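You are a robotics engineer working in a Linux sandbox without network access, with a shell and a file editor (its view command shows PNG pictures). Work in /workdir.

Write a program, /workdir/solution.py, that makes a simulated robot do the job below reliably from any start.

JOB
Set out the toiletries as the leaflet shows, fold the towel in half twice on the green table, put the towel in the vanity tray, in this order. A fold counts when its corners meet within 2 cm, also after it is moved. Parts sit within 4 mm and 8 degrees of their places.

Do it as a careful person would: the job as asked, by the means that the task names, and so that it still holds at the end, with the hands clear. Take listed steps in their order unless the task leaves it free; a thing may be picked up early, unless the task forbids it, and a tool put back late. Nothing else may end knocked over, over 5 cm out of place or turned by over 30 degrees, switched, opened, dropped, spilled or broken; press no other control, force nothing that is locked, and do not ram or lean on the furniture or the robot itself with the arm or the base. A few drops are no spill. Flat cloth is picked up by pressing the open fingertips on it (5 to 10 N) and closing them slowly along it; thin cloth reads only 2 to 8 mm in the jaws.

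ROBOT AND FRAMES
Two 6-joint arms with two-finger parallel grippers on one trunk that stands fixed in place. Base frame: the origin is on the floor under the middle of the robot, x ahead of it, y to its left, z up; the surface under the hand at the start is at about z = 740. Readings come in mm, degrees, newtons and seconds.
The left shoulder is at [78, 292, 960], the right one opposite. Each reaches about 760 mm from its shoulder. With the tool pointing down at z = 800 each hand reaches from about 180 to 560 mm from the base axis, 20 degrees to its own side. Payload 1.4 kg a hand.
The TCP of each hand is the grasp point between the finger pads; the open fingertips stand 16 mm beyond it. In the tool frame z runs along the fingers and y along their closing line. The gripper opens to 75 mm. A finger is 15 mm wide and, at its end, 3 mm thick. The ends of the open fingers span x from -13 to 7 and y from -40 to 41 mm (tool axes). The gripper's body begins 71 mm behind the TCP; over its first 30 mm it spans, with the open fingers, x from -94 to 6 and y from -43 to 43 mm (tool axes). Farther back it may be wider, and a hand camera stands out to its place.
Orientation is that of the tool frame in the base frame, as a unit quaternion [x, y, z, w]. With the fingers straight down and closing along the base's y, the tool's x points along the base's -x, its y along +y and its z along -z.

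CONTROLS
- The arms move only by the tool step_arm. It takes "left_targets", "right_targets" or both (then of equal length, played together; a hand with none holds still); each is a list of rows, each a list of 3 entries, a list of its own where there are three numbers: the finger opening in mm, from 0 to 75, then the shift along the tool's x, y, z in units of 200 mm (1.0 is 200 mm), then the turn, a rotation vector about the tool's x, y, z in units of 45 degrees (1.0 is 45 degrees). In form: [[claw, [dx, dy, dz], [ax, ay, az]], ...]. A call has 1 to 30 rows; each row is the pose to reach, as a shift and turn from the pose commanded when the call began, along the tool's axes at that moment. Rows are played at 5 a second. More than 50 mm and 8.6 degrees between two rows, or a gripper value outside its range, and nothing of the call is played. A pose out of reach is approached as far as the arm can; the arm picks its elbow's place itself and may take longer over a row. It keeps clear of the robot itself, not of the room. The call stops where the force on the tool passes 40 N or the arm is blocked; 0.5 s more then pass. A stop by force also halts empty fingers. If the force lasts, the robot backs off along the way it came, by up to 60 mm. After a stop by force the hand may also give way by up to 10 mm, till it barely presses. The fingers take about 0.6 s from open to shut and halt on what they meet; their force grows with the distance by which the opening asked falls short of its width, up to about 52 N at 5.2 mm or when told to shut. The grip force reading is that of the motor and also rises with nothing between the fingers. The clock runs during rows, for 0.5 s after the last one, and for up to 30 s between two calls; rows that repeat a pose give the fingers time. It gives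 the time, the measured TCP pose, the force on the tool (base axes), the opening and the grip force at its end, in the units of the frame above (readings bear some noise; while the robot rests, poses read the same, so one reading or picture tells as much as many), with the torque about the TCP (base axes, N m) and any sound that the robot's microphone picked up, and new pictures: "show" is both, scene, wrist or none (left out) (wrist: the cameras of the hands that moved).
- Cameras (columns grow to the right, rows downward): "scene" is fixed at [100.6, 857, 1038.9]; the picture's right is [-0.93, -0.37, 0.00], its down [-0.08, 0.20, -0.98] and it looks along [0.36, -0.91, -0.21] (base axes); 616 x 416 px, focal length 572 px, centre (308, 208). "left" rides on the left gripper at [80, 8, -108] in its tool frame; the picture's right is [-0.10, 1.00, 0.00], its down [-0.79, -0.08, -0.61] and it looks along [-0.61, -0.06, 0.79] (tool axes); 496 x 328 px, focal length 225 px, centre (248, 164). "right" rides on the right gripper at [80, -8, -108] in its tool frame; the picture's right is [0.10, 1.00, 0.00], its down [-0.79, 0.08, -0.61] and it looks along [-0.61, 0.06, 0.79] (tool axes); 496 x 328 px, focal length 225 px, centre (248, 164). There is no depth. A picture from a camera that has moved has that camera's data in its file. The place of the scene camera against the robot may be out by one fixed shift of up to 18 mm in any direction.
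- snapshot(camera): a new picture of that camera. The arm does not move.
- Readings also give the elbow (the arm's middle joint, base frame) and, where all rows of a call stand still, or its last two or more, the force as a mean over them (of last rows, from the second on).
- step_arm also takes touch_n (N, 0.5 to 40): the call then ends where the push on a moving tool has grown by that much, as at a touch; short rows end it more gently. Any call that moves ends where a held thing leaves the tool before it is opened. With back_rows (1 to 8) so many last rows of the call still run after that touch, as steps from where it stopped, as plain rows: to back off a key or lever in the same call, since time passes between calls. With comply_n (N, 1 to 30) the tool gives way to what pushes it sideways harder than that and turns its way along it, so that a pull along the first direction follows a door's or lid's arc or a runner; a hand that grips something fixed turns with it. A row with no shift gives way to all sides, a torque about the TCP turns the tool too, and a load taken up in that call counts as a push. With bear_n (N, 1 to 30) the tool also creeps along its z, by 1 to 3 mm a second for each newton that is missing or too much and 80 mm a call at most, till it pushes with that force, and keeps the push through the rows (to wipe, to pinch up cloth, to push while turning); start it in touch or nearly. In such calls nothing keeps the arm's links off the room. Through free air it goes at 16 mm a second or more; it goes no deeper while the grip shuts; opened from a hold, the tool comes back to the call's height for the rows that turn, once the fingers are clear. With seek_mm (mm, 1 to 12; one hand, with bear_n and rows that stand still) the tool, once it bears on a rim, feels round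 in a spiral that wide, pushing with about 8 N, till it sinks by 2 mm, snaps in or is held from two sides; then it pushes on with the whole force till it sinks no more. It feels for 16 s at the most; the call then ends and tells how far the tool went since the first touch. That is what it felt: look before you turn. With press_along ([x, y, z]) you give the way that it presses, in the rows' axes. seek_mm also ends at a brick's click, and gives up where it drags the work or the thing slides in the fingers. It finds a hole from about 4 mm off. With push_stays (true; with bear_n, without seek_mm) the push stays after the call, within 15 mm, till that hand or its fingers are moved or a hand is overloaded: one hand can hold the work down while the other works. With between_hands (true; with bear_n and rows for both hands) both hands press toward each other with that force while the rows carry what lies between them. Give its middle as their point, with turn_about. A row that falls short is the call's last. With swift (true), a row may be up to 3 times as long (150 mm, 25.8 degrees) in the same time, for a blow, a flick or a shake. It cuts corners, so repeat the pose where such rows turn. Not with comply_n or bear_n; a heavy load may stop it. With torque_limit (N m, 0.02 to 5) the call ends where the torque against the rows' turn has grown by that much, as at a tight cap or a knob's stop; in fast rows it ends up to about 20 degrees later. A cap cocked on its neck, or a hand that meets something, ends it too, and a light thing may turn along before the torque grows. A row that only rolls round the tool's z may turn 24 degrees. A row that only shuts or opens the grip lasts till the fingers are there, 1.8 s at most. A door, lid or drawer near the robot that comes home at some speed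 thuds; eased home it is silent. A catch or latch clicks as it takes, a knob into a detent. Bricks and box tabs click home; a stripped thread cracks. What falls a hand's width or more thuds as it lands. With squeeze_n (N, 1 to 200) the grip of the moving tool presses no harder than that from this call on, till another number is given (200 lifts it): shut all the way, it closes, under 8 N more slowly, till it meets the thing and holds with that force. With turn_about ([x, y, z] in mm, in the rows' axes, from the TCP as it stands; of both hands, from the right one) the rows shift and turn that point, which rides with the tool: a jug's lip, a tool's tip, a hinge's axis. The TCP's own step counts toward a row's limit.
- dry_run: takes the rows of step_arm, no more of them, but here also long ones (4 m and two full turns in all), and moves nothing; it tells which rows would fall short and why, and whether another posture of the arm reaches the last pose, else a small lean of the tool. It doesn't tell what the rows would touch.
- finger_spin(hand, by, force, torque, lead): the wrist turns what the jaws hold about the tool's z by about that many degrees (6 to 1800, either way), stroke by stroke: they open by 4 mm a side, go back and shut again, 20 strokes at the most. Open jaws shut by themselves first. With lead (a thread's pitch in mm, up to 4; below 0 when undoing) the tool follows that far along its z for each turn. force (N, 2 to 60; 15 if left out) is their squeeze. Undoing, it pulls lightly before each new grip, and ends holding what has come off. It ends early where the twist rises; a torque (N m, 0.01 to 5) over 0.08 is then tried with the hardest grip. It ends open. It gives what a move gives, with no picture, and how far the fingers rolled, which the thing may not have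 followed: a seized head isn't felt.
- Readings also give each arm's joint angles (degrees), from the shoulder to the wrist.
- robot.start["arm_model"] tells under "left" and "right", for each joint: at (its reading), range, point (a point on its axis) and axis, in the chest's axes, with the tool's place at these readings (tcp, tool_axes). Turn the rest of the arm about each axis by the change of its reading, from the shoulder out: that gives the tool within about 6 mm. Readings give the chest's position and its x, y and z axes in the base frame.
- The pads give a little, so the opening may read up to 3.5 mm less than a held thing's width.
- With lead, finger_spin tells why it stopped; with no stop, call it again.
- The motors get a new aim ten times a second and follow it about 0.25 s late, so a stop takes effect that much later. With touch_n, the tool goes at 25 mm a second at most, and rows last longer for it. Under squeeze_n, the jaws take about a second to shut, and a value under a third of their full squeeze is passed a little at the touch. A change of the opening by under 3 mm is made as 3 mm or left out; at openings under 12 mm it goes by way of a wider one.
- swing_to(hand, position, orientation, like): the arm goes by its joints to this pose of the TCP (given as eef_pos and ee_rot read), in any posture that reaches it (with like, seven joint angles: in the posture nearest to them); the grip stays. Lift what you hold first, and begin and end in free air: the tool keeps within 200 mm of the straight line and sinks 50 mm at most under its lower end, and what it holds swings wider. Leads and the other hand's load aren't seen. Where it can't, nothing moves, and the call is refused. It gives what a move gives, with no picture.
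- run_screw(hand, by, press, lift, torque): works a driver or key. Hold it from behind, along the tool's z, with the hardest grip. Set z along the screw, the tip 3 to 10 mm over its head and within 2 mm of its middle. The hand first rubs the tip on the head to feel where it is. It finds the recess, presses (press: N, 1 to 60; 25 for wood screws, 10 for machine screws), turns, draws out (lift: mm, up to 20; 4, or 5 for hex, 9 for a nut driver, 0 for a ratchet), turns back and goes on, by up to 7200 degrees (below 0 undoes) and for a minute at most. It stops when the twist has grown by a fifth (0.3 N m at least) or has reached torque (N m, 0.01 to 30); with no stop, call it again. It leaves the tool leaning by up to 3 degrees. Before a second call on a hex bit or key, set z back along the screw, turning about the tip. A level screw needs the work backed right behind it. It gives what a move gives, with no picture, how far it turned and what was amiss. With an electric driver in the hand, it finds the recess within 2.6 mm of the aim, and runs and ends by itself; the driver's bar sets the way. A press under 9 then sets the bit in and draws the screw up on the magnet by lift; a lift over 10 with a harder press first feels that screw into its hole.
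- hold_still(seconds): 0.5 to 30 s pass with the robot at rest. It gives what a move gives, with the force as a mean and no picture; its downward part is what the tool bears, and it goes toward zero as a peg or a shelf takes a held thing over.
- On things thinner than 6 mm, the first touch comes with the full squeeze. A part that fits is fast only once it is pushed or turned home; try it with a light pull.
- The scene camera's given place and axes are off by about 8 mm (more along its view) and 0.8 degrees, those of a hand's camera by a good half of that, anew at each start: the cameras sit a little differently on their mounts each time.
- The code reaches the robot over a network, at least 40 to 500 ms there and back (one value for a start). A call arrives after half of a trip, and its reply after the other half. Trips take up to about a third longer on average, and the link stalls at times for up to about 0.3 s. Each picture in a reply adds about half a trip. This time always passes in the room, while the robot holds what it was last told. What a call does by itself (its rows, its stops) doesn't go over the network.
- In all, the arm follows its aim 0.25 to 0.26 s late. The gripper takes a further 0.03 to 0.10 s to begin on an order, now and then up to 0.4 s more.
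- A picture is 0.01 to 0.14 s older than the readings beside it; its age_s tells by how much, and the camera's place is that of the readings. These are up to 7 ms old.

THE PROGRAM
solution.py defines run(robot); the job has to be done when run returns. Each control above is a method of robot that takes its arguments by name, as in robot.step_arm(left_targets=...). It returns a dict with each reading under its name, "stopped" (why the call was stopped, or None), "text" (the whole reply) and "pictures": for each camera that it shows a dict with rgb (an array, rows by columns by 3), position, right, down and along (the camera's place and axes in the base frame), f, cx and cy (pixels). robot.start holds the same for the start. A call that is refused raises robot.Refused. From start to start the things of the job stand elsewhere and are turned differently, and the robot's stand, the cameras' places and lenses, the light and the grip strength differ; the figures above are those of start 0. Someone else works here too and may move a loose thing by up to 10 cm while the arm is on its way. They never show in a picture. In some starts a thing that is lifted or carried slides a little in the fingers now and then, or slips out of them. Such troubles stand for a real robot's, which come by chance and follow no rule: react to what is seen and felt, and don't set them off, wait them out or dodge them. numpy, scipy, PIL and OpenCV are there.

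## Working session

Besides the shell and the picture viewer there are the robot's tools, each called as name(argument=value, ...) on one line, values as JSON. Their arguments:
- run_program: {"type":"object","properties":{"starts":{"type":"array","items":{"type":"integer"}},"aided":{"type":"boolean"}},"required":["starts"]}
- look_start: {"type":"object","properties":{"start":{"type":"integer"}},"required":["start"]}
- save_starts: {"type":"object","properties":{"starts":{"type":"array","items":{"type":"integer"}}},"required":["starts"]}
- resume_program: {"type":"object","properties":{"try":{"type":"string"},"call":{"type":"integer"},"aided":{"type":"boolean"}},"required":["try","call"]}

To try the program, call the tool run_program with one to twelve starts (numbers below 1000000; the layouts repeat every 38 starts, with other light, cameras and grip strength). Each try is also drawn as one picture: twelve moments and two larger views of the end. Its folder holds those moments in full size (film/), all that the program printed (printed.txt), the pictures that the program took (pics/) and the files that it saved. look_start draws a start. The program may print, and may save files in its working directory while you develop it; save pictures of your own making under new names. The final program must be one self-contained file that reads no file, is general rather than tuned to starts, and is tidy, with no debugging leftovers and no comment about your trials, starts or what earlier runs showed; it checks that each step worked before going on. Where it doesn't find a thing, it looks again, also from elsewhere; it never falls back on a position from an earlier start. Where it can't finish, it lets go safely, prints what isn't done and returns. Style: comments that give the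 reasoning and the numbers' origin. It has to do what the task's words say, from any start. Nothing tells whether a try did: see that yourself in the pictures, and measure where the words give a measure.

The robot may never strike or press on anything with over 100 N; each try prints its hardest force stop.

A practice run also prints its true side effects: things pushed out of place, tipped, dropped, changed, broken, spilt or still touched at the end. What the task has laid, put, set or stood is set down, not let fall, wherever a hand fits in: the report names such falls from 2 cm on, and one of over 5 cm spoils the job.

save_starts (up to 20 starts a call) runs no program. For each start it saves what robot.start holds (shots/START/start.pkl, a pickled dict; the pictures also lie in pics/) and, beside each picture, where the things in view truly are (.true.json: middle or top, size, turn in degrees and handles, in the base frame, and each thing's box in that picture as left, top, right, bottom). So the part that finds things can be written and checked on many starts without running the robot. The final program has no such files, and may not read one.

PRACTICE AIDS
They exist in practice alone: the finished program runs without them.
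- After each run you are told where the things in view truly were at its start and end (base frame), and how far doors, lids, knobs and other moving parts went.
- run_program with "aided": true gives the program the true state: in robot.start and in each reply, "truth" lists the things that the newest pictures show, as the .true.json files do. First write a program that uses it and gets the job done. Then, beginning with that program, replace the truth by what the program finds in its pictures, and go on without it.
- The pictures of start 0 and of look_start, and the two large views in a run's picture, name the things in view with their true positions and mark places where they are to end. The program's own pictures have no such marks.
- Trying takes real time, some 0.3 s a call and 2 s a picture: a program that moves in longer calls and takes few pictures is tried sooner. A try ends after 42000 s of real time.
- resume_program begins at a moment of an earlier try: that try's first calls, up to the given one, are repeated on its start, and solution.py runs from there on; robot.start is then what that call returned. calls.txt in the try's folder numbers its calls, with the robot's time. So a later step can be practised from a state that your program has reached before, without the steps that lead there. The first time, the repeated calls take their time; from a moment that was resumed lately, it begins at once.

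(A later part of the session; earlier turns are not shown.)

```bash
cd /workdir && cat src/00_head.py src/10_arm.py src/20_view.py
```

```text
"""Set out the toiletries, fold the towel twice and lay it in the vanity tray.

Lengths are in mm and angles in degrees, in the base frame unless said otherwise.
"""
import cv2
import numpy as np
from scipy import ndimage
from scipy.spatial.transform import Rotation

TABLE_Z = 740.0
UP = np.array([0.0, 0.0, 1.0])
OPEN = 75.0
TIP = 16.0  # the fingertips stand this far beyond the TCP


class Failure(Exception):
    """A step did not work."""


class Slipped(Failure):
    """The hand has lost what it held."""


# ---------------------------------------------------------------- geometry

def turn(degrees):
    """Rotation matrices for rotation vectors."""
    return Rotation.from_rotvec(np.radians(degrees)).as_matrix()


def turn_of(matrix):
    """Rotation vectors for rotation matrices."""
    return np.degrees(Rotation.from_matrix(matrix).as_rotvec())


def tool(yaw, pitch=0.0, roll=0.0):
    """Tool axes. With no pitch the fingers point down and the camera looks
    toward `yaw`; pitch swings the fingertips out that way."""
    angles = np.stack(np.broadcast_arrays(yaw, -np.asarray(pitch), roll), -1)
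    return Rotation.from_euler("ZYX", angles, degrees=True).as_matrix() @ np.diag([-1.0, 1.0, -1.0])


def align(a, b):
    """The smallest rotation that turns the unit vector a into b."""
    axis = np.cross(a, b)
    return turn(unit(axis) * np.degrees(np.arctan2(norm(axis), np.dot(a, b))))


def heading(yaw):
    """Level unit vectors."""
    yaw = np.radians(yaw)
    return np.stack([np.cos(yaw), np.sin(yaw), 0 * yaw], -1)


def bearing(v):
    return np.degrees(np.arctan2(v[..., 1], v[..., 0]))


def wrap(angle, period=360.0):
    return (angle + period / 2) % period - period / 2


def norm(v):
    return np.linalg.norm(v, axis=-1)


def unit(v):
    return v / (norm(v)[..., None] + 1e-9)


def at(xy, z):
    """The given points, moved to height z."""
    xy = np.asarray(xy, float)[..., :2]
    return np.concatenate([xy, np.broadcast_to(z, xy.shape[:-1])[..., None]], -1)


def grid(*axes):
    return np.stack(np.meshgrid(*axes, indexing="ij"), -1)


def between(rows, places):
    """Rows read off at fractional places."""
    return np.stack([np.interp(places, np.arange(len(rows)), column) for column in np.transpose(rows)], -1)


def apply(R, v):
    """R @ v for stacks of matrices and vectors."""
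    return np.einsum("...ij,...j->...i", R, v)


# ---------------------------------------------------------------- the arms

# A joint trails its command by this much, as friction holds it against its soft drive.
DRAG = np.array([0.26, 0.72, 0.55, 0.48, 0.38, 0.33])
# The drives' stiffness, N mm per degree.
STIFFNESS = np.array([1300.0, 1300.0, 1300.0, 250.0, 250.0, 250.0])
# Half the play between motor and link. Gravity takes it up in the three pitch joints.
PLAY = np.array([0.12, 0.0, 0.0, 0.0, 0.08, 0.0])
# Hand drawn in before its own shoulder, fingers down, high over the table.
PARKED = np.array([0.0, 2.0, 98.0, 80.0, 90.0, 0.0])
# What the arm's controller keeps the hand out of: a column under each shoulder, and the plate
# that both stand on (its upper front corner).
COLUMN_RADIUS, COLUMN_TOP, PLINTH = 70.0, 960.0, np.array([163.0, 425.0, 858.0])
# The corners of the open fingertips that stand highest in a hand picture (tool axes).
TIP_MARKS = np.array([[7.0, -39.25, 14.0], [7.0, 39.25, 14.0]])


class Arm:
    """Kinematics of one arm, as read and as calibrated, and its present state."""

    def __init__(self, name, start):
        model, picture = start["arm_model"][name], start["pictures"][name]
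        chest, axes = np.array(start["chest position"]), np.array(start["chest axes"])
        self.name = name
        self.joints = [i for i, axis in enumerate(model["axis"]) if np.any(axis)]
        self.q0 = np.array(model["at"])[self.joints]
        self.low, self.high = np.array(model["range"])[self.joints].T
        self.points = np.array(model["point"])[self.joints] @ axes + chest
        self.axes = unit(np.array(model["axis"])[self.joints] @ axes)
        self.p0 = np.array(model["tcp"]) @ axes + chest
        self.R0 = turn(turn_of((np.array(model["tool_axes"]) @ axes).T))
        self.eye = self.R0.T @ (picture["position"] - self.p0)
        self.eye_axes = self.R0.T @ camera_axes(picture)
        self.base = self.points[0]
        # Joint offsets (6), shift of the whole arm (3), the camera's turn (3) and shift (3) on its mount.
        self.errors = np.zeros(15)
        self.q = self.q0.copy()
        self.command = self.q0.copy()
        self.slack = np.zeros(6)
        self.gap = self.opening = OPEN  # as asked and as read
        self.force = np.zeros(3)
        self.white = table_colour(picture["rgb"])

    def chain(self, q):
        """TCP, tool axes, joint points and joint axes for rows of joint angles."""
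        q = np.atleast_2d(q)
        R, t, points, axes = np.tile(np.eye(3), (len(q), 1, 1)), 0.0, [], []
        for i in range(6):
            points.append(R @ self.points[i] + t)
            axes.append(R @ self.axes[i])
            R = R @ turn(np.outer(q[:, i] - self.q0[i], self.axes[i]))
            t = points[i] - R @ self.points[i]
        return R @ self.p0 + t, R @ self.R0, np.stack(points, 1), np.stack(axes, 1)

    def jacobian(self, q):
        """Shift of the TCP and turn of the tool per degree of each joint."""
        p, _, points, axes = self.chain(q)
        return np.concatenate([np.radians(np.cross(axes, p[:, None] - points)), axes], 2).transpose(0, 2, 1)

    def lean(self, q):
        """What to add to the commands for each newton that the hand is to press down."""
        return -np.degrees(self.jacobian(q)[:, 2]) / STIFFNESS

    def pose(self, q=None):
        """Where the hand truly is at these motor angles (by default, now)."""
        q = self.q + self.slack if q is None else q
        links = q + self.errors[:6]
        links[..., 1] += 0.25 * np.sin(np.radians(q[..., 1]))  # the arm bends as it leans out
        p, R = self.chain(links)[:2]
        p = p + self.errors[6:9]
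        return (p, R) if q.ndim > 1 else (p[0], R[0])

    def mount(self):
        """The camera's true place and axes in the tool frame."""
        return self.eye + self.errors[12:], turn(self.errors[9:12]) @ self.eye_axes

    def camera(self, p, R):
        eye, axes = self.mount()
        return p + R @ eye, R @ axes

    def solve(self, p, R, seed=None, margin=2.0):
        """Motor angles that truly bring the hand to the poses, and whether they do."""
        single = np.ndim(p) == 1 and np.ndim(R) == 2
        n = max(len(np.atleast_2d(p)), R.size // 9)
        p, R = np.broadcast_to(p, (n, 3)), np.broadcast_to(R, (n, 3, 3))
        if seed is None:
            seed = np.tile([0.0, 25.0, 80.0, 50.0, 90.0, 0.0], (n, 1))
            azimuth = bearing(p + R @ [-44.0, 0.0, -167.0] - self.base)  # of the wrist's middle
            seed[:, 0] = self.axes[0, 2] * azimuth
            seed[:, 5] = self.axes[0, 2] * wrap(azimuth + 90 - bearing(R[:, :, 1]))
        q, miss = self.converge(np.broadcast_to(seed, (n, 6)), p, R, 3.0, margin)
        reached = miss < 0.5
        if not reached.all():  # then the place matters more than the tilt
            q[~reached] = self.converge(q[~reached], p[~reached], R[~reached], 0.3, margin)[0]
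        reached &= self.elbow_room(q) > 2 * margin
        return (q[0], reached[0]) if single else (q, reached)

    def elbow_room(self, q):
        """For rows of angles, how far the hand stays from the robot's own body."""
        (p, R), balls = self.chain(q)[:2], hand_balls(60.0)
        centres = p[:, None] + balls[:, :3] @ R.transpose(0, 2, 1)
        column = norm(at(centres - self.base, np.maximum(centres[..., 2] - COLUMN_TOP, 0))) - COLUMN_RADIUS
        plinth = norm(np.maximum(np.maximum(centres, centres * [1, -1, 1]) - PLINTH, 0))
        return (np.minimum(column, plinth) - balls[:, 3]).min(1)

    def converge(self, q, p, R, mm_per_degree, margin):
        """Damped Newton steps within the joints' ranges. Returns the angles and what they miss by."""
        weight = np.repeat([1, mm_per_degree], 3)
        low, high = self.low + margin, self.high - margin
        low[2] = 20 + margin  # the elbow is straight at 14 degrees
        for _ in range(14):
            now_p, now_R = self.pose(q)
            miss = np.c_[p - now_p, turn_of(R @ now_R.transpose(0, 2, 1))] * weight
            if np.abs(miss).max() < 0.01:
                break
            J = self.jacobian(q + self.errors[:6]) * weight[:, None]
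            for _ in range(2):  # the second time without the joints that push against their stops
                Jt = J.transpose(0, 2, 1)
                step = np.linalg.solve(Jt @ J + 0.02 * np.eye(6), Jt @ miss[..., None])[..., 0]
                J = J * ~(((q <= low) & (step < 0)) | ((q >= high) & (step > 0)))[:, None]
            q = np.clip(q + step / np.maximum(1, np.abs(step).max(1, keepdims=True) / 25), low, high)
        return np.array(q), norm(miss)

    def read(self, reply):
        """Take over a reply. Joints are read to 0.1 degrees, a millimetre at the
        hand; the finer reading of the TCP sharpens them."""
        q = np.array(reply[self.name + "_joint angles"])[self.joints]
        J = self.jacobian(q)[0, :3]
        miss = reply[self.name + "_eef_pos"] - self.chain(q)[0][0]
        self.follow(q + np.linalg.solve(J.T @ J + 10 * np.eye(6), J.T @ miss))
        self.opening = reply[self.name + "_finger_gap"]
        self.force = np.array(reply[self.name + "_wrist_force"])

    def follow(self, q):
        self.slack = np.clip(self.slack - (q - self.q), -PLAY, PLAY)
        self.q = q


def hand_balls(gap):
    """Balls (x, y, z, radius in tool axes) that fill out the fingers, the gripper and its camera."""
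    finger = [(0, 2, 10, 6), (0, 4, -5, 7), (-14, 4, -5, 7), (-3, 7, -24, 11), (-26, 7, -24, 11),
              (-8, 11, -50, 16), (-40, 10, -52, 16), (-78, 8, -62, 16)]
    balls = [(x, side * (gap / 2 + y), z, r) for x, y, z, r in finger for side in (-1, 1)]
    balls += [(x, y, -84, 22) for x in (-16, -44, -74) for y in (-24, 24)]
    balls += [(-44, 0, -130, 38), (-44, 0, -185, 38), (-100, 0, -185, 48),
              (10, 0, -120, 10), (35, 0, -120, 10), (60, 0, -120, 10), (88, 0, -118, 17)]
    return np.array(balls, float)


class Body:
    """Moves the arms and takes their pictures."""

    def __init__(self, robot):
        self.robot = robot
        self.left, self.right = self.arms = [Arm(name, robot.start) for name in ("left", "right")]

    def call(self, control, **arguments):
        reply = getattr(self.robot, control)(**arguments)
        for arm in self.arms:
            arm.read(reply)
        return reply

    def anchor(self, arm):
        """Rows count from the commanded pose, which no reading gives. Command the present pose
        outright, so that it is known from here on."""
        p, R = self.chain_pose(arm)
        like = np.zeros(7)
        like[arm.joints] = arm.command = arm.q.copy()
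        try:
            self.call("swing_to", hand=arm.name, position=p.tolist(),
                      orientation=Rotation.from_matrix(R).as_quat().tolist(), like=like.tolist())
        except self.robot.Refused as refusal:  #dbg
            note("anchor refused", refusal)  #dbg
        except self.robot.Refused:
            pass  # the reading is then the best guess

    @staticmethod
    def chain_pose(arm):
        p, R = arm.chain(arm.q)[:2]
        return p[0], R[0]

    def play(self, tracks, **options):
        """Send rows of commanded joint angles and openings, {arm: (angles, gaps)}."""
        tracks = split_long_rows(tracks)
        for first in range(0, max(len(angles) for angles, _ in tracks.values()), 30):
            targets = {}
            for arm, (angles, gaps) in tracks.items():
                angles, gaps = angles[first:first + 30], gaps[first:first + 30]
                p, R = arm.chain(np.r_[[arm.command], angles])[:2]
                shifts, turns = (p[1:] - p[0]) @ R[0] / 200, turn_of(R[0].T @ R[1:]) / 45
                targets[arm.name + "_targets"] = [[float(np.clip(g, 0, OPEN)), s.tolist(), t.tolist()]
                                                  for g, s, t in zip(gaps, shifts, turns)]
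            reply = self.call("step_arm", **targets, **options)
            for arm, (angles, _) in tracks.items():
                arm.command, arm.gap = angles[:first + 30][-1], targets[arm.name + "_targets"][-1][0]
            if reply["stopped"]:
                note("STOPPED", reply["stopped"])  #dbg
                for arm in tracks:
                    self.anchor(arm)
                raise (Slipped if "left the tool" in reply["stopped"] else Failure)(reply["stopped"])
            for arm in tracks:
                if arm.name + " hand out of reach" in reply["text"]:
                    short = norm(arm.pose(arm.command)[0] - arm.pose()[0])
                    self.anchor(arm)
                    if short > 15:
                        raise Failure("the %s arm did not get to its goal" % arm.name)

    def track(self, tracks, press=0.0, **options):
        """Lead the joints along rows of angles, commanding each ahead by its drag."""
        commands = {}
        for arm, (angles, gaps) in tracks.items():
            lead, leads = np.clip(arm.command - arm.q, -DRAG, DRAG), []
            for q in angles:
                lead = np.clip(lead + 12 * (q - arm.q), -DRAG, DRAG)
                leads.append(lead)
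                arm.follow(q)
            commands[arm] = (angles + leads + press * arm.lean(angles), gaps)
        self.play(commands, **options)

    def move_all(self, paths, speed=150.0, **options):
        """Move hands together in straight lines through {arm: [(p, R) or (p, R, gap), ...]}."""
        knots, spans = {}, 1e-3
        for arm, path in paths.items():
            p, R = (np.array([now] + [knot[i] for knot in path]) for i, now in enumerate(arm.pose()))
            gaps = [arm.gap]
            for knot in path:
                gaps.append(knot[2] if len(knot) > 2 else gaps[-1])
            turns = turn_of(R[1:] @ R[:-1].transpose(0, 2, 1))
            knots[arm] = p, R, turns, gaps
            spans = np.maximum(spans, np.maximum(norm(np.diff(p, axis=0)) / speed, norm(turns) / 30))
        share = timing(spans)
        leg = np.minimum(share.astype(int), len(spans) - 1)
        part = (share - leg)[:, None]
        tracks = {}
        for arm, (p, R, turns, gaps) in knots.items():
            angles, reached = arm.solve(p[leg] + part * (p[leg + 1] - p[leg]), turn(part * turns[leg]) @ R[leg], arm.q)
            if norm(arm.pose(angles)[0] - p[leg] - part * (p[leg + 1] - p[leg])).max() > 2: note("unreached rows", arm.name, int((~reached).sum()), len(reached), p[-1])  #dbg
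            tracks[arm] = angles, np.interp(share, np.arange(len(gaps)), gaps)
        self.track(tracks, **options)

    def move(self, arm, *path, **options):
        self.move_all({arm: path}, **options)

    def swing(self, goals, speed=190.0):
        """Move by the joints to {arm: angles}, or through rows of them. That stays in reach all the way."""
        stops, spans = {arm: np.vstack([arm.q, q]) for arm, q in goals.items()}, 1e-3
        for arm, q in stops.items():
            p, R = arm.pose(between(q, np.linspace(0, len(q) - 1, 10 * len(q) - 9)))
            steps = np.maximum(norm(np.diff(p, axis=0)) / speed, norm(turn_of(R[1:] @ R[:-1].transpose(0, 2, 1))) / 32)
            spans = np.maximum(spans, 10 * steps.reshape(-1, 10).max(1))
        self.track({arm: (between(q, timing(spans)), arm.gap) for arm, q in stops.items()})

    def nudge(self, arm, tip, goal):
        """A small step of a point of the tool toward a goal. Any joint that turns back sticks and then jumps, so
        only the shoulder and the wrist are used: on the way down they keep their direction."""
        (p, R), J, fine = arm.pose(), arm.jacobian(arm.q)[0], [1, 3, 4]
        step, lead = np.zeros(6), arm.command - arm.q
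        step[fine] = np.linalg.solve((J[:3] + np.radians(np.cross(J[3:].T, R @ tip)).T)[:, fine], goal - p - R @ tip)
        pull = np.sign(step) * np.clip(np.sign(step) * lead, 0.7 * DRAG, 1.3 * DRAG)
        lead = np.where(np.abs(step) > 0.09, step + pull, np.clip(lead, -0.5 * DRAG, 0.5 * DRAG))
        self.play({arm: ((arm.q + lead)[None], arm.gap)})
        p, R = arm.pose()
        return p + R @ tip

    def lower(self, arm, tip, goal):
        """Let a point of the tool down to a goal, in steps so short that the soft arm presses with 3 N at most.
        Returns where the point has got to."""
        step = np.clip(-2.5 * arm.jacobian(arm.q)[0, 2] @ arm.lean(arm.q)[0], 4, 9)
        halts, point = 0, arm.pose()[0] + arm.pose()[1] @ tip
        while halts < 2 and point[2] > goal[2] + 0.5:
            before, point = point, self.nudge(arm, tip, at(goal, max(point[2] - step, goal[2] - 2.5)))
            halts += point[2] > before[2] - 1.2
            note("    lower", point - goal)  #dbg
        return point

    def grip(self, arm, gap, rows=1, press=0.0, **options):
        """Work the fingers, over that many rows, with the arm at rest or first made to press down (N)."""
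        gaps = np.r_[[arm.gap] * (2 if press else 0), np.linspace(arm.gap, gap, rows + 1)[1:]]
        leans = np.outer(np.linspace(0.7, 1, len(gaps)), press * arm.lean(arm.q))
        self.play({arm: (arm.command + leans, gaps)}, **options)

    def look(self, arm):
        self.call("hold_still", seconds=0.5)  # a picture is older than its pose, so the arm must be at rest
        return View(arm, self.robot.snapshot(camera=arm.name)["pictures"][arm.name])


def split_long_rows(tracks):
    """Put in rows wherever a step would come near the limit of 50 mm and 8.6 degrees."""
    rows, parts = {}, 1
    for arm, (angles, gaps) in tracks.items():
        rows[arm] = np.c_[np.r_[[arm.command], angles], np.r_[arm.gap, np.broadcast_to(gaps, len(angles))]]
        p, R = arm.chain(rows[arm][:, :6])[:2]
        sizes = np.maximum(norm(np.diff(p, axis=0)) / 48, norm(turn_of(R[1:] @ R[:-1].transpose(0, 2, 1))) / 7.6)
        parts = np.maximum(parts, np.ceil(sizes).astype(int))
    for arm, r in rows.items():
        rows[arm] = np.concatenate([np.linspace(a, b, n + 1)[1:] for a, b, n in zip(r, r[1:], parts)])
    return {arm: (r[:, :6], r[:, 6]) for arm, r in rows.items()}


def timing(spans):
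    """How far along legs of these durations (s) each row is, easing in and out over two rows."""
    ends = np.r_[0, np.cumsum(spans)]
    steps = np.convolve(np.ones(int(np.ceil(5 * ends[-1]))), [1, 2, 1])
    return np.interp(np.cumsum(steps) / steps.sum() * ends[-1], ends, np.arange(len(ends)))


# ---------------------------------------------------------------- pictures

def camera_axes(picture):
    return turn(turn_of(np.c_[picture["right"], picture["down"], picture["along"]]))


def log_colour(rgb):
    """log(red / green) and log(blue / green): these hardly change in a shadow."""
    logs = np.log(cv2.GaussianBlur(rgb.astype(np.float32), (0, 0), 0.8) + 3)
    return logs[..., 0] - logs[..., 1], logs[..., 2] - logs[..., 1]


def table_colour(rgb):
    """The table's colour in one camera. All colours are measured against it,
    which takes out the cast of that camera and of the light."""
    red, blue = log_colour(rgb)
    green = (red + blue < -0.18) & (red < 0.04) & (red > -0.4) & (blue > -0.45) & (rgb[..., 1] > 45)
    return np.array([np.median(red[green]), np.median(blue[green])]) if green.any() else np.array([-0.19, -0.17])


class View:
    """One hand picture with the calibrated pose of its camera."""

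    def __init__(self, arm, picture):
        self.arm, self.opening = arm, arm.opening
        self.f, self.middle = picture["f"], np.array([picture["cx"], picture["cy"]]) - 0.5
        self.size = np.array(picture["rgb"].shape[1::-1])
        self.rgb = picture["rgb"] * np.exp([-arm.white[0], 0, -arm.white[1]]).astype(np.float32)
        self.light = self.rgb.mean(2)
        self.red, self.blue = log_colour(self.rgb)
        # The picture's own pose is given more finely than the joint readings.
        R = camera_axes(picture) @ arm.eye_axes.T
        read_p, read_R = arm.chain(arm.q)[:2]
        miss = np.r_[picture["position"] - R @ arm.eye - read_p[0], turn_of(R @ read_R[0].T)]
        self.q = arm.q + np.linalg.solve(arm.jacobian(arm.q)[0], miss) + arm.slack
        self.place()

    def place(self):
        """Work out the camera's pose and what its own hand hides, by the present calibration."""
        self.eye, self.axes = self.arm.camera(*self.arm.pose(self.q))
        finger = np.array([(7, 0, 15), (7, 3, 15), (-6, 0, 16), (6, 24, -60), (6, 28, -72), (6, 19, -45),
                           (6, 0, -72), (-94, 0, -58), (-94, 24, -72)], float)
        parts = [(finger + [0, self.opening / 2, 0]) * [1, side, 1] for side in (-1, 1)]
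        parts.append(grid([-94.0, 6.0], [-45.0, 45.0], [-100.0, -63.0]).reshape(-1, 3))
        hand = np.zeros(self.light.shape, np.uint8)
        for part in parts:
            cv2.fillConvexPoly(hand, cv2.convexHull(np.rint(self.project(part, *self.arm.mount())).astype(np.int32)), 1)
        self.free = cv2.dilate(hand, np.ones((5, 5), np.uint8)) == 0

    def project(self, points, eye=None, axes=None):
        local = (points - self.eye) @ self.axes if eye is None else (points - eye) @ axes
        return local[..., :2] / np.maximum(local[..., 2:], 1) * self.f + self.middle

    def rays(self, pixels):
        return at((pixels - self.middle) / self.f, 1.0) @ self.axes.T

    def hit(self, pixels, z):
        """Where the pixels' rays meet the level z."""
        rays = self.rays(pixels)
        return self.eye + rays * ((z - self.eye[2]) / np.minimum(rays[..., 2:], -1e-3))

    def sample(self, image, points):
        """What an image of this view shows at points in the room (0 outside the picture)."""
        return pick(image, self.project(points))

    def table(self):
        return self.free & (self.red < 0.11) & (self.red + self.blue < 0.16) & (self.light > 14)

    def wood(self):
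        return self.free & (self.red > 0.37) & (self.blue < -0.08)


def pick(image, pixels):
    columns, rows = np.reshape(pixels, (-1, 2)).T
    return ndimage.map_coordinates(np.asarray(image, np.float32), [rows, columns], order=1).reshape(pixels.shape[:-1])


def strongest(slopes, offsets):
    """For each row of slopes across an edge: where it peaks, to a fraction of a step, and how high."""
    rows, i = np.arange(len(slopes)), slopes[:, 1:-1].argmax(1) + 1
    before, peak, after = slopes[rows, i - 1], slopes[rows, i], slopes[rows, i + 1]
    fraction = np.clip(0.5 * (before - after) / (before - 2 * peak + after - 1e-9), -0.5, 0.5)
    proper = (peak >= np.maximum(before, after)) & (np.minimum(before, after) > 0)
    return offsets[i] + fraction * (offsets[1] - offsets[0]), peak * proper
```

```bash
cd /workdir && cat src/40_room.py; cat rp.py ed.py nf.sh; cat exp/lib.txt
```

```text
# ---------------------------------------------------------------- the room

CRUISE = 900.0  # a hand at this height passes over everything on the table but the leaflet
NO_LOAD = np.zeros((0, 4))


class Chart:
    """A grid of square cells on the level, for maps."""

    def __init__(self, low, high, step):
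        self.low, self.step = np.array(low[:2], float), step
        self.cells = grid(np.arange(low[0], high[0], step), np.arange(low[1], high[1], step))

    def read(self, image, points):
        return pick(image, ((points[..., :2] - self.low) / self.step)[..., ::-1])

    def hull(self, mask):
        corners = cv2.convexHull(np.argwhere(mask)[:, ::-1].astype(np.int32))
        return cv2.fillConvexPoly(np.zeros(mask.shape, np.uint8), corners, 1) > 0

    def depth(self, mask):
        """How far each cell lies inside the mask; below zero outside."""
        return (ndimage.distance_transform_edt(mask) - ndimage.distance_transform_edt(~mask)
                + np.where(mask, -0.5, 0.5)) * self.step


def largest(mask):
    labels = ndimage.label(mask)[0]
    return labels == np.bincount(labels.ravel(), minlength=2)[1:].argmax() + 1


class Room:
    """Where the table is, what stands on it, and how the hands get about without meeting anything."""

    def __init__(self, body, tray, views):
        self.body, self.tray = body, tray
        self.chart = Chart([-400, -850], [1300, 1300], 5.0)
        self.green = self.seen = 0
        self.things = {}  # name: balls (x, y, z, radius)
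        self.add(views)
        for arm in body.arms:  # look on toward the table's ends, as far as the way is known to be free
            for swung in (-20, -45, -70, -95):
                q = PARKED + [swung, 0, 0, 0, 0, 0]
                p, R = arm.pose(q)
                if self.clearance(arm, p, R) < 20 or self.chart.read(self.table, p - 250 * R[:, 0]) < 0:
                    break
                body.swing({arm: q})
                views.append(body.look(arm))
                self.add(views[-1:])

    def add(self, views):
        chart, cells = self.chart, at(self.chart.cells, TABLE_Z)
        for view in views:
            green = ndimage.binary_opening(view.table() & (np.hypot(view.red, view.blue) < 0.12), iterations=2)
            self.green = self.green + (view.sample(green, cells) > 0.5)
            self.seen = self.seen + (view.sample(view.free, cells) > 0.5)
        own = self.tray.to_own(cells)[..., :2]
        tray = (np.abs(own) < TRAY_HALF + 4).all(-1)
        top = largest((self.green > 0) | tray)
        top = chart.hull(top & (self.green >= np.maximum(2, 0.8 * self.seen)))
        # Behind the tray, whatever hides the table is the leaflet's stand. Beyond the table there may be
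        # walls, except on the robot's side.
        stand = top & (own[..., 0] > TRAY_HALF[0] + 4) & (self.green < np.maximum(1, 0.25 * self.seen))
        stand = ndimage.binary_opening(stand, np.ones((9, 9)))
        shoulders = np.min([norm(chart.cells - arm.base[:2]) for arm in self.body.arms], 0) < 130
        self.air, self.stand = chart.depth(chart.hull(top | shoulders)), chart.depth(stand)
        self.table = chart.depth(top & ~stand)
        self.place_tray(self.tray)

    def place_tray(self, tray):
        beside = (np.abs(tray.to_own(at(self.chart.cells, 0.0))[..., :2]) > TRAY_HALF + 4).any(-1)
        self.tray, self.bare = tray, self.chart.depth((self.table > 0) & beside)

    def follow_tray(self, views):
        """The tray is loose. Take over a new place for it if a picture fits that clearly better."""
        tray, fits = self.tray, []
        for view in views:
            _, x, y, yaw = spot_tray(view)
            guess = Tray(x, y, tray.yaw + wrap(yaw - tray.yaw, 90))
            guess.filled = tray.filled
            fits += [TrayFit(view, tray, True, 0.3), TrayFit(view, guess, False, 0.3)]
        shifts = [norm(fit.tray().to_room(SEATS) - tray.to_room(SEATS)).max() for fit in fits]
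        shift, fit = max(zip(shifts, fits), key=lambda pair: pair[1].count * (1.4 if pair[0] < 6 else 1))
        note("tray", [fit.count for fit in fits], np.array(shifts))  #dbg
        if shift >= 6 and fit.count > 60:
            self.place_tray(fit.tray())

    def clearance(self, arm, p, R, gap=OPEN, ignore=(), load=NO_LOAD):
        """For each pose, how far the hand and its load stay from everything. The fingers may touch table and tray."""
        balls = np.r_[hand_balls(gap), load]
        centres, radii = p[..., None, :] + balls[:, :3] @ np.swapaxes(R, -1, -2), balls[:, 3]
        beside = norm(np.maximum(np.abs(self.tray.to_own(centres)) - [*TRAY_HALF, TRAY_TOP], 0))
        ground = np.minimum(beside, centres[..., 2] - TABLE_Z)
        stand = -self.chart.read(self.stand, centres - 0.4 * (centres[..., 2:] - TABLE_Z) * self.tray.axes[:, 0])  # it leans back
        room = np.minimum.reduce([self.chart.read(self.air, centres), stand, np.where(radii > 12, ground, np.inf)])
        other = placed_balls(self.body.left if arm is self.body.right else self.body.right)
        return (np.minimum(room, self.distance(centres, ignore, arms=other)) - radii).min(-1)

    def distance(self, points, ignore, **more):
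        """From each point to the nearest of the things."""
        balls = np.concatenate([NO_LOAD] + [b for name, b in dict(self.things, **more).items() if name not in ignore])
        return (norm(points[..., None, :] - balls[:, :3]) - balls[:, 3]).min(-1, initial=np.inf)

    def best_pose(self, arm, p, R, cost, gap=OPEN, ignore=(), margin=8.0, elbow=0.0):
        """The index of the cheapest of these poses that is clear and in reach with the elbow bent so far, or None."""
        p = np.broadcast_to(p, (len(R), 3))
        order = np.argsort(cost)
        for some in np.array_split(order, len(order) // 60 + 1):
            some = some[self.clearance(arm, p[some], R[some], gap, ignore) > margin]
            if len(some):
                q, reached = arm.solve(p[some], R[some], margin=5.0)
                for index in some[reached & (q[:, 2] > elbow)]:
                    return index
        return None

    def travel(self, arm, p, R, heights=(CRUISE, CRUISE + 60), **what):
        """Go to a pose: up, across at the lowest of the heights at which the way is clear, and down."""
        here, goal = arm.pose(), arm.solve(p, R)[0]
        far = norm((here[0] - p)[:2]) > 30 or norm(turn_of(here[1].T @ R)) > 20
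        for height in heights:
            ends = [arm.solve(at(place, height), axes, q)[0] if far and place[2] < height else q
                    for place, axes, q in ((*here, arm.q), (p, R, goal))]
            way = np.linspace(*ends, 30)[2:-2]
            if self.clearance(arm, *arm.pose(way), arm.gap, **what).min() > 8 and arm.elbow_room(way).min() > 4:
                break
        if norm(arm.pose(ends[0])[0] - here[0]) > 8:
            self.body.move(arm, arm.pose(ends[0]))
        self.body.swing({arm: np.array([ends[1], goal])})

    def look_at(self, arm, point, distance, side=0.0):
        """Take a picture of a point from as steeply above as the arm reaches, `side` degrees to the left of that."""
        yaw, pitch, lean, share = grid(np.arange(-45, 46, 15), np.arange(-15, 61, 5), [0, 0.5, 1],
                                       [0.8, 0.9, 1, 1.2]).reshape(-1, 4).T
        R = tool(bearing(point - arm.base) + yaw, pitch, -side * lean)
        # The line of sight through the middle of the strip that the fingers leave free: 17 degrees off the tool's z.
        p = point - apply(R, arm.mount()[0] + distance * share[:, None] * [-0.29, 0.0, 0.96])
        cost = np.abs(pitch + 12) + 0.7 * np.abs(yaw) + 80 * np.abs(share - 1) + (2 * abs(side) + 1) * (1 - lean)
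        best = self.best_pose(arm, p, R, cost + 1e3 * (p[:, 2] < TABLE_Z + 60), arm.gap, margin=15.0)
        if best is None:
            return None
        self.travel(arm, p[best], R[best])
        return self.body.look(arm)

    def look_over(self, view, spots, needs):
        """Take another picture like this one, from the posture that shows the most needed of these spots steeply."""
        arm = view.arm
        q = grid(np.arange(-100, 71, 14), [-25, -5, 15, 35], [45, 65, 85, 105], [50, 66, 82], [65, 90, 115],
                 np.arange(-105, 106, 35)).reshape(-1, 6).astype(float)
        p, R = arm.pose(q)
        eye, axes = arm.camera(p, R)
        shown = pick(ndimage.binary_erosion(view.free, iterations=8), view.project(spots, eye[:, None], axes)) > 0.9
        worth = (shown * unit(eye[:, None] - spots)[..., 2] / np.maximum(norm(eye[:, None] - spots), 300) ** 0.5) @ needs
        best = self.best_pose(arm, p, R, -worth * (p[:, 2] > TABLE_Z + 100) * (norm(eye - view.eye) > 100), arm.gap, margin=15.0)
        self.travel(arm, p[best], R[best])
        return self.body.look(arm)

    def look(self, spot):
        """Two pictures of a spot, from either side, by the nearer hand."""
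        arm = min(self.body.arms, key=lambda arm: norm(arm.base - spot))
        self.make_way(arm)
        if arm.gap:  # shut fingers hide least
            self.body.move(arm, (at(arm.pose()[0], max(CRUISE, arm.pose()[0][2])), arm.pose()[1]))
            self.body.grip(arm, 0)
        return list(filter(None, (self.look_at(arm, spot, 340, side) for side in (-15, 15))))

    def make_way(self, arm):
        self.park(*[other for other in self.body.arms if other is not arm])

    def park(self, *arms):
        """Draw the hands in, swung as far to their own sides as there is room."""
        for arm in arms:
            q = PARKED + np.outer(np.arange(-30, 21, 5), [1, 0, 0, 0, 0, 0])
            p, R = arm.pose(q)
            best = np.minimum(self.clearance(arm, p, R), 30).argmax()
            if np.abs(arm.q - q[best]).max() > 3:
                self.travel(arm, p[best], R[best])


def placed_balls(arm):
    """Balls that fill out a hand and its forearm where they are now."""
    (p, R), joints, balls = arm.pose(), arm.chain(arm.q)[2][0], hand_balls(arm.gap)
    balls = balls[(balls[:, 3] > 10) | (balls[:, 2] > 0)]
    return np.r_[np.c_[p + balls[:, :3] @ R.T, balls[:, 3] + 15], np.c_[np.linspace(joints[2], joints[3], 5), [65] * 5]]


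"""offline helpers: load the sources and replay a logged try"""
import glob,pickle,sys,numpy as np,cv2
from PIL import Image
np.set_printoptions(linewidth=200,suppress=True,precision=2)
for _f in sorted(glob.glob('/workdir/src/[0-9]*.py')): exec(compile(open(_f).read(),_f,'exec'))
if 'run' not in globals(): run=None
exec(open('/workdir/src/dev.py').read())
NOTES=_NOTES
class End(BaseException): pass
def unpack(r):
    return dict(r,pictures={k:dict(v,rgb=cv2.imdecode(v['rgb'],1)) for k,v in r['pictures'].items()})
def load(d): return pickle.load(open(glob.glob(f'/workdir/runs/{d}/log.pkl')[0],'rb'))
class Replay:
    class Refused(Exception): pass
    def __init__(s,d,stop=None): s.L=load(d); s.i=0; s.start=unpack(s.L[0][2]); s.stop=stop or len(s.L)
    def __getattr__(s,n):
        def f(**k):
            s.i+=1
            if s.i>=min(len(s.L),s.stop+1) or s.L[s.i][0]!=n: raise End(f'{s.i} {n}')
            r=s.L[s.i][2]
            if isinstance(r,str): raise s.Refused(r)
            return unpack(r)
        return f
def sheet(ims,out='v/a.png',cols=4,scale=1):
    ims=[cv2.resize(np.ascontiguousarray(i),None,fx=scale,fy=scale,interpolation=cv2.INTER_CUBIC if scale>1 else cv2.INTER_AREA) for i in ims]
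    h=max(i.shape[0] for i in ims);w=max(i.shape[1] for i in ims)
    M=np.zeros((h*-(-len(ims)//cols),w*min(cols,len(ims)),3),np.uint8)
    for k,i in enumerate(ims): M[k//cols*h:k//cols*h+i.shape[0],k%cols*w:k%cols*w+i.shape[1]]=i
    Image.fromarray(M).save('/workdir/'+out)
def label(im,t):
    im=np.ascontiguousarray(im).copy(); cv2.putText(im,str(t),(4,14),0,0.5,(255,255,0)); return im
def pics(d,lo=0,hi=10**9,cam=None):
    return [label(p['rgb'],f'{i} {c}') for i,(n,k,r) in enumerate(load(d)) if lo<=i<=hi and not isinstance(r,str) for c,p in unpack(r)['pictures'].items() if cam in(None,c)]
def views_of(d,lo=0,hi=10**9,cam=None):
    """{call: View} rebuilt from the state snapshots"""
    snaps,objs=pickle.load(open(f'/workdir/runs/{d}/state.pkl','rb')); out={}
    for i,(n,k,r) in enumerate(load(d)):
        if not lo<=i<=hi or isinstance(r,str) or i not in snaps: continue
        for c,p in unpack(r)['pictures'].items():
            if c=='scene' or cam not in(None,c): continue
            a=Arm.__new__(Arm); a.__dict__.update(snaps[i-1 if i-1 in snaps else i][c=='right']); a.errors=snaps[max(snaps)][c=='right']['errors']; out[i]=View(a,p); out[i].raw=p['rgb']
    return out
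def tray_of(d):
    t=Tray(0,0,0); t.__dict__.update(pickle.load(open(f'/workdir/runs/{d}/state.pkl','rb'))[1]['tray'][1]); return t
def truth_at(d,call):
    _T.clear()
    for n,k,r in load(d)[:call+1]:
        if not isinstance(r,str): _keep(dict(r,pictures={}))
def room_of(d):
    room=Room.__new__(Room); room.__dict__.update(pickle.load(open(f'/workdir/runs/{d}/state.pkl','rb'))[1]['room'][1]); room.tray=tray_of(d); room.chart=Chart([-400, -850], [1300, 1300], 5.0); room.things={}
    snaps=pickle.load(open(f'/workdir/runs/{d}/state.pkl','rb'))[0]
    body=Body.__new__(Body); body.arms=[]
    for s in snaps[max(snaps)]:
        a=Arm.__new__(Arm); a.__dict__.update(s); body.arms.append(a)
    body.left,body.right=body.arms; room.body=body
    return room
def crops(d,lo,hi=10**9,cols=5,scale=1,box=(60,330,150,450)):
    out=[]
    for i,(n,k,r) in enumerate(load(d)):
        if lo<=i<=hi and not isinstance(r,str):
            for c,p in unpack(r)['pictures'].items():
                out.append(label(cv2.resize(p['rgb'][box[0]:box[1],box[2]:box[3]],(260,220)) if c=='scene' else p['rgb'][:220,118:378],f'{i} {c}'))
    sheet(out,cols=cols,scale=scale)
def sub(f,*pairs):
    f='/workdir/'+f; s=open(f).read()
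    for a,b in zip(pairs[::2],pairs[1::2]):
        assert s.count(a)==1,(s.count(a),a)
        s=s.replace(a,b)
    open(f,'w').write(s)
def between(f,a,b,new):
    f='/workdir/'+f; s=open(f).read(); assert s.count(a)==1,(s.count(a),a); i=s.index(a); j=s.index(b,i) if b else len(s)
    open(f,'w').write(s[:i]+new+s[j:])
f () 
{ 
    awk -F'[][]' -v a=$2 -v b=$3 '$2>=a && $2<=b' runs/$1/notes.txt | cut -c1-${4:-190}
}
def setup(robot, d, call):
    room = resume_room(robot, d, call)
    return Towel(room)
def W(T, x, y, z=0): return T.site[0] + turn(T.site[1] * UP) @ [x, y, z]
def top_pinch(T, arm, G, yaw, gap, press=5., pitch=0, z=2):
    R = tool(yaw + T.site[1], pitch); p = at(G, TABLE_Z + z) - R @ PINCH
    T.room.travel(arm, p + 60 * UP, R, heights=(820, 900))
    T.body.move(arm, (p + 35 * UP, R, gap), (p, R), speed=70)
    for k in range(2):
        try: T.body.grip(arm, 0, rows=max(3, int(arm.gap / 4)), press=press * (k == 0), squeeze_n=200); break
        except Slipped: note('slip')
    return p, R
def unpinch(T, arm, p, R, gap, press=3.):
    T.body.move(arm, (p + 10 * UP, R), (p, R), speed=50)
    T.body.grip(arm, gap, rows=int(gap / 4), press=press)
    T.body.move(arm, (p + 60 * UP, R), speed=70)
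def fence_pose(arm, F, inward, gap, h, side):
    tilt = np.degrees(np.arcsin(h / gap)); across = heading(inward) * np.cos(np.radians(tilt)) + UP * np.sin(np.radians(tilt))
    R = turn(-tilt * heading(inward + 90)) @ tool(inward + side, 0)
    return F + gap / 2 * across - R @ PINCH, R, gap
def draw(T, arm, F, inward, gaps, h=15, press=4, side=-90):
    p, R, g = fence_pose(arm, F, inward, gaps[0], h, side)
    T.body.move(arm, (p + 60 * UP, R, g), (p + 30 * UP, R), (p, R), speed=60); tw(T, 'on')
    for g in gaps[1:]:
        try: T.body.move(arm, fence_pose(arm, F, inward, g, h, side), speed=5, press=press)
        except Slipped: note('slip')
        p, R = arm.pose(); note('   tips', np.array([(p + R @ (PINCH + [0, s * arm.opening / 2, 0]) - F) @ turn(inward * UP) for s in (1, -1)]).round(), arm.force); tw(T, 'gap %d' % g)
    T.body.move(arm, (p + 70 * UP, R), speed=50)
def inch(T, arm, F, I, by, h=4, press=5, z=8):
    inward = bearing(I - F); gap = norm((I - F)[:2]); F = at(F, TABLE_Z + z)
    side = min((90, -90), key=lambda s: abs(wrap(inward + s - bearing(F - arm.base))))
    p, R, g = fence_pose(arm, F, inward, gap, h, side)
    T.body.move(arm, (p + 50 * UP, R, g), (p + 30 * UP, R), (p + 16 * UP, R), speed=60)
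    for dz in (10, 5, 0): T.body.nudge(arm, PINCH, p + R @ PINCH + dz * UP)
    def tips():
        p, R = arm.pose(); note('   tips', np.array([(p + R @ (PINCH + [0, s * arm.opening / 2, 0]) - F) @ turn(inward * UP) for s in (1, -1)]).round(), arm.force)
    tips()
    try: T.body.move(arm, fence_pose(arm, F, inward, gap - by, h * (gap - by) / gap, side), speed=5, press=press)
    except Slipped: note('slip')
    tips(); tw(T, 'closed by %d' % by, arm.name)
    p, R = arm.pose(); T.body.move(arm, (p + 70 * UP, R), speed=50); tw(T, 'free', arm.name)
```

```bash
cd /workdir && source nf.sh; ls runs | tail -30 | tr '\n' ' '; echo; f 040_start1 350 900 200 | head -60
```

```text
024_start20 024_start34 024_start7 025_start1 026_start1 027_start1 028_start1 029_start1 030_start1 031_start17 032_start17 033_start17 034_start0 034_start1 034_start10 034_start11 034_start2 034_start3 034_start4 034_start5 034_start6 034_start7 034_start8 034_start9 035_start17 036_start17 037_start17 038_start17 039_start17 040_start1 
[350] site [412.4 284.7 740. ] -5.00 [-195.  410.  740.] 63.74
[358]   corner left [363.9 417.7 742.5] -29.51 0.87
[358]   corner right [440.2  41.3 742.5] 56.69 0.89
[358] hover [[208,207,8],[318,-175,3],[50,-243,3],[-56,124,3]]   D []
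[359]   down left [-0.8   0.56  0.07] pitch 0 J3 124.42 [-0.6  0.   1.9]
[359]   down right [ 0.62 -0.2   5.46] pitch 25 J3 69.91 [1.3 1.2 2. ]
[360]   pinch left [-11.41  -3.02  -2.1 ] gap 2.60 [-3.5 -0.5  6.2]
[360]   pinch right [-5.98  1.02  2.57] gap 2.40 [-4.6 -3.5  7. ]
[362] pinched [[202,205,8],[308,-178,3],[63,-225,13],[-43,117,9]] tips [[-41,107,1],[59,-213,6]] D []
[363]   led left [-2.43 -0.95 -3.44] [0 0 8] gap 2.40
[363]   led right [-1.84 -0.45 -7.56] [ 0 25 32] gap 2.40
[364]   led left [-1.24 -1.65 -2.18] [0 0 8] gap 2.40
[364]   led right [-0.45  1.21 -0.99] [ 0 25 16] gap 2.40
[365] hanging [[-71,199,36],[-59,-197,33],[-61,-176,304],[-57,180,303]] tips [[-56,168,297],[-55,-169,303]] D [23, 21]
[366]   led left [-1.87 -0.29  1.13] [0 0 8] gap 2.40
[366]   led right [-1.72  1.71 -1.18] [ 0 25 24] gap 2.40
[367]   led left [-0.01 -2.76 -1.66] [0 0 0] gap 2.40
[367]   led right [ 3.23  3.6  -0.02] [ 0 25  0] gap 2.20
[371]   corner left [377.2 499.  742.5] -56.40 0.80
[371]   corner right [423.2  94.8 742.5] 35.00 0.46
[372] coming back [[-51,201,3],[-59,-194,-7],[55,-183,78],[51,180,75]] tips [[51,170,70],[54,-169,77]] D []
[373]   led left [-2.26 -6.63  0.49] [0 0 0] gap 2.40
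[373]   led right [ 6.07 10.01  8.33] [ 0 25  8] gap 2.20
[375] down [[-75,209,3],[-54,-184,-1],[51,-159,28],[-29,205,19]] tips [[-29,197,13],[50,-145,26]] D [46]
[380] FOLD1 [[-72,210,3],[-54,-184,-1],[10,-174,10],[-37,204,13]]   D [35, 65]
[394] shot 3 cover 0.61 [[359. 500. 743.] [342. 106. 739.] [407. 111. 750.] [393. 491. 753.]] 0.60
[397]   corner left [356.3 504.1 742.5] -51.20 0.88
[400]   corner left [377.  104.8 742.5] 41.20 0.42
[400] Traceback (most recent call last):
[400] real 165.76 cpu 2.79
```

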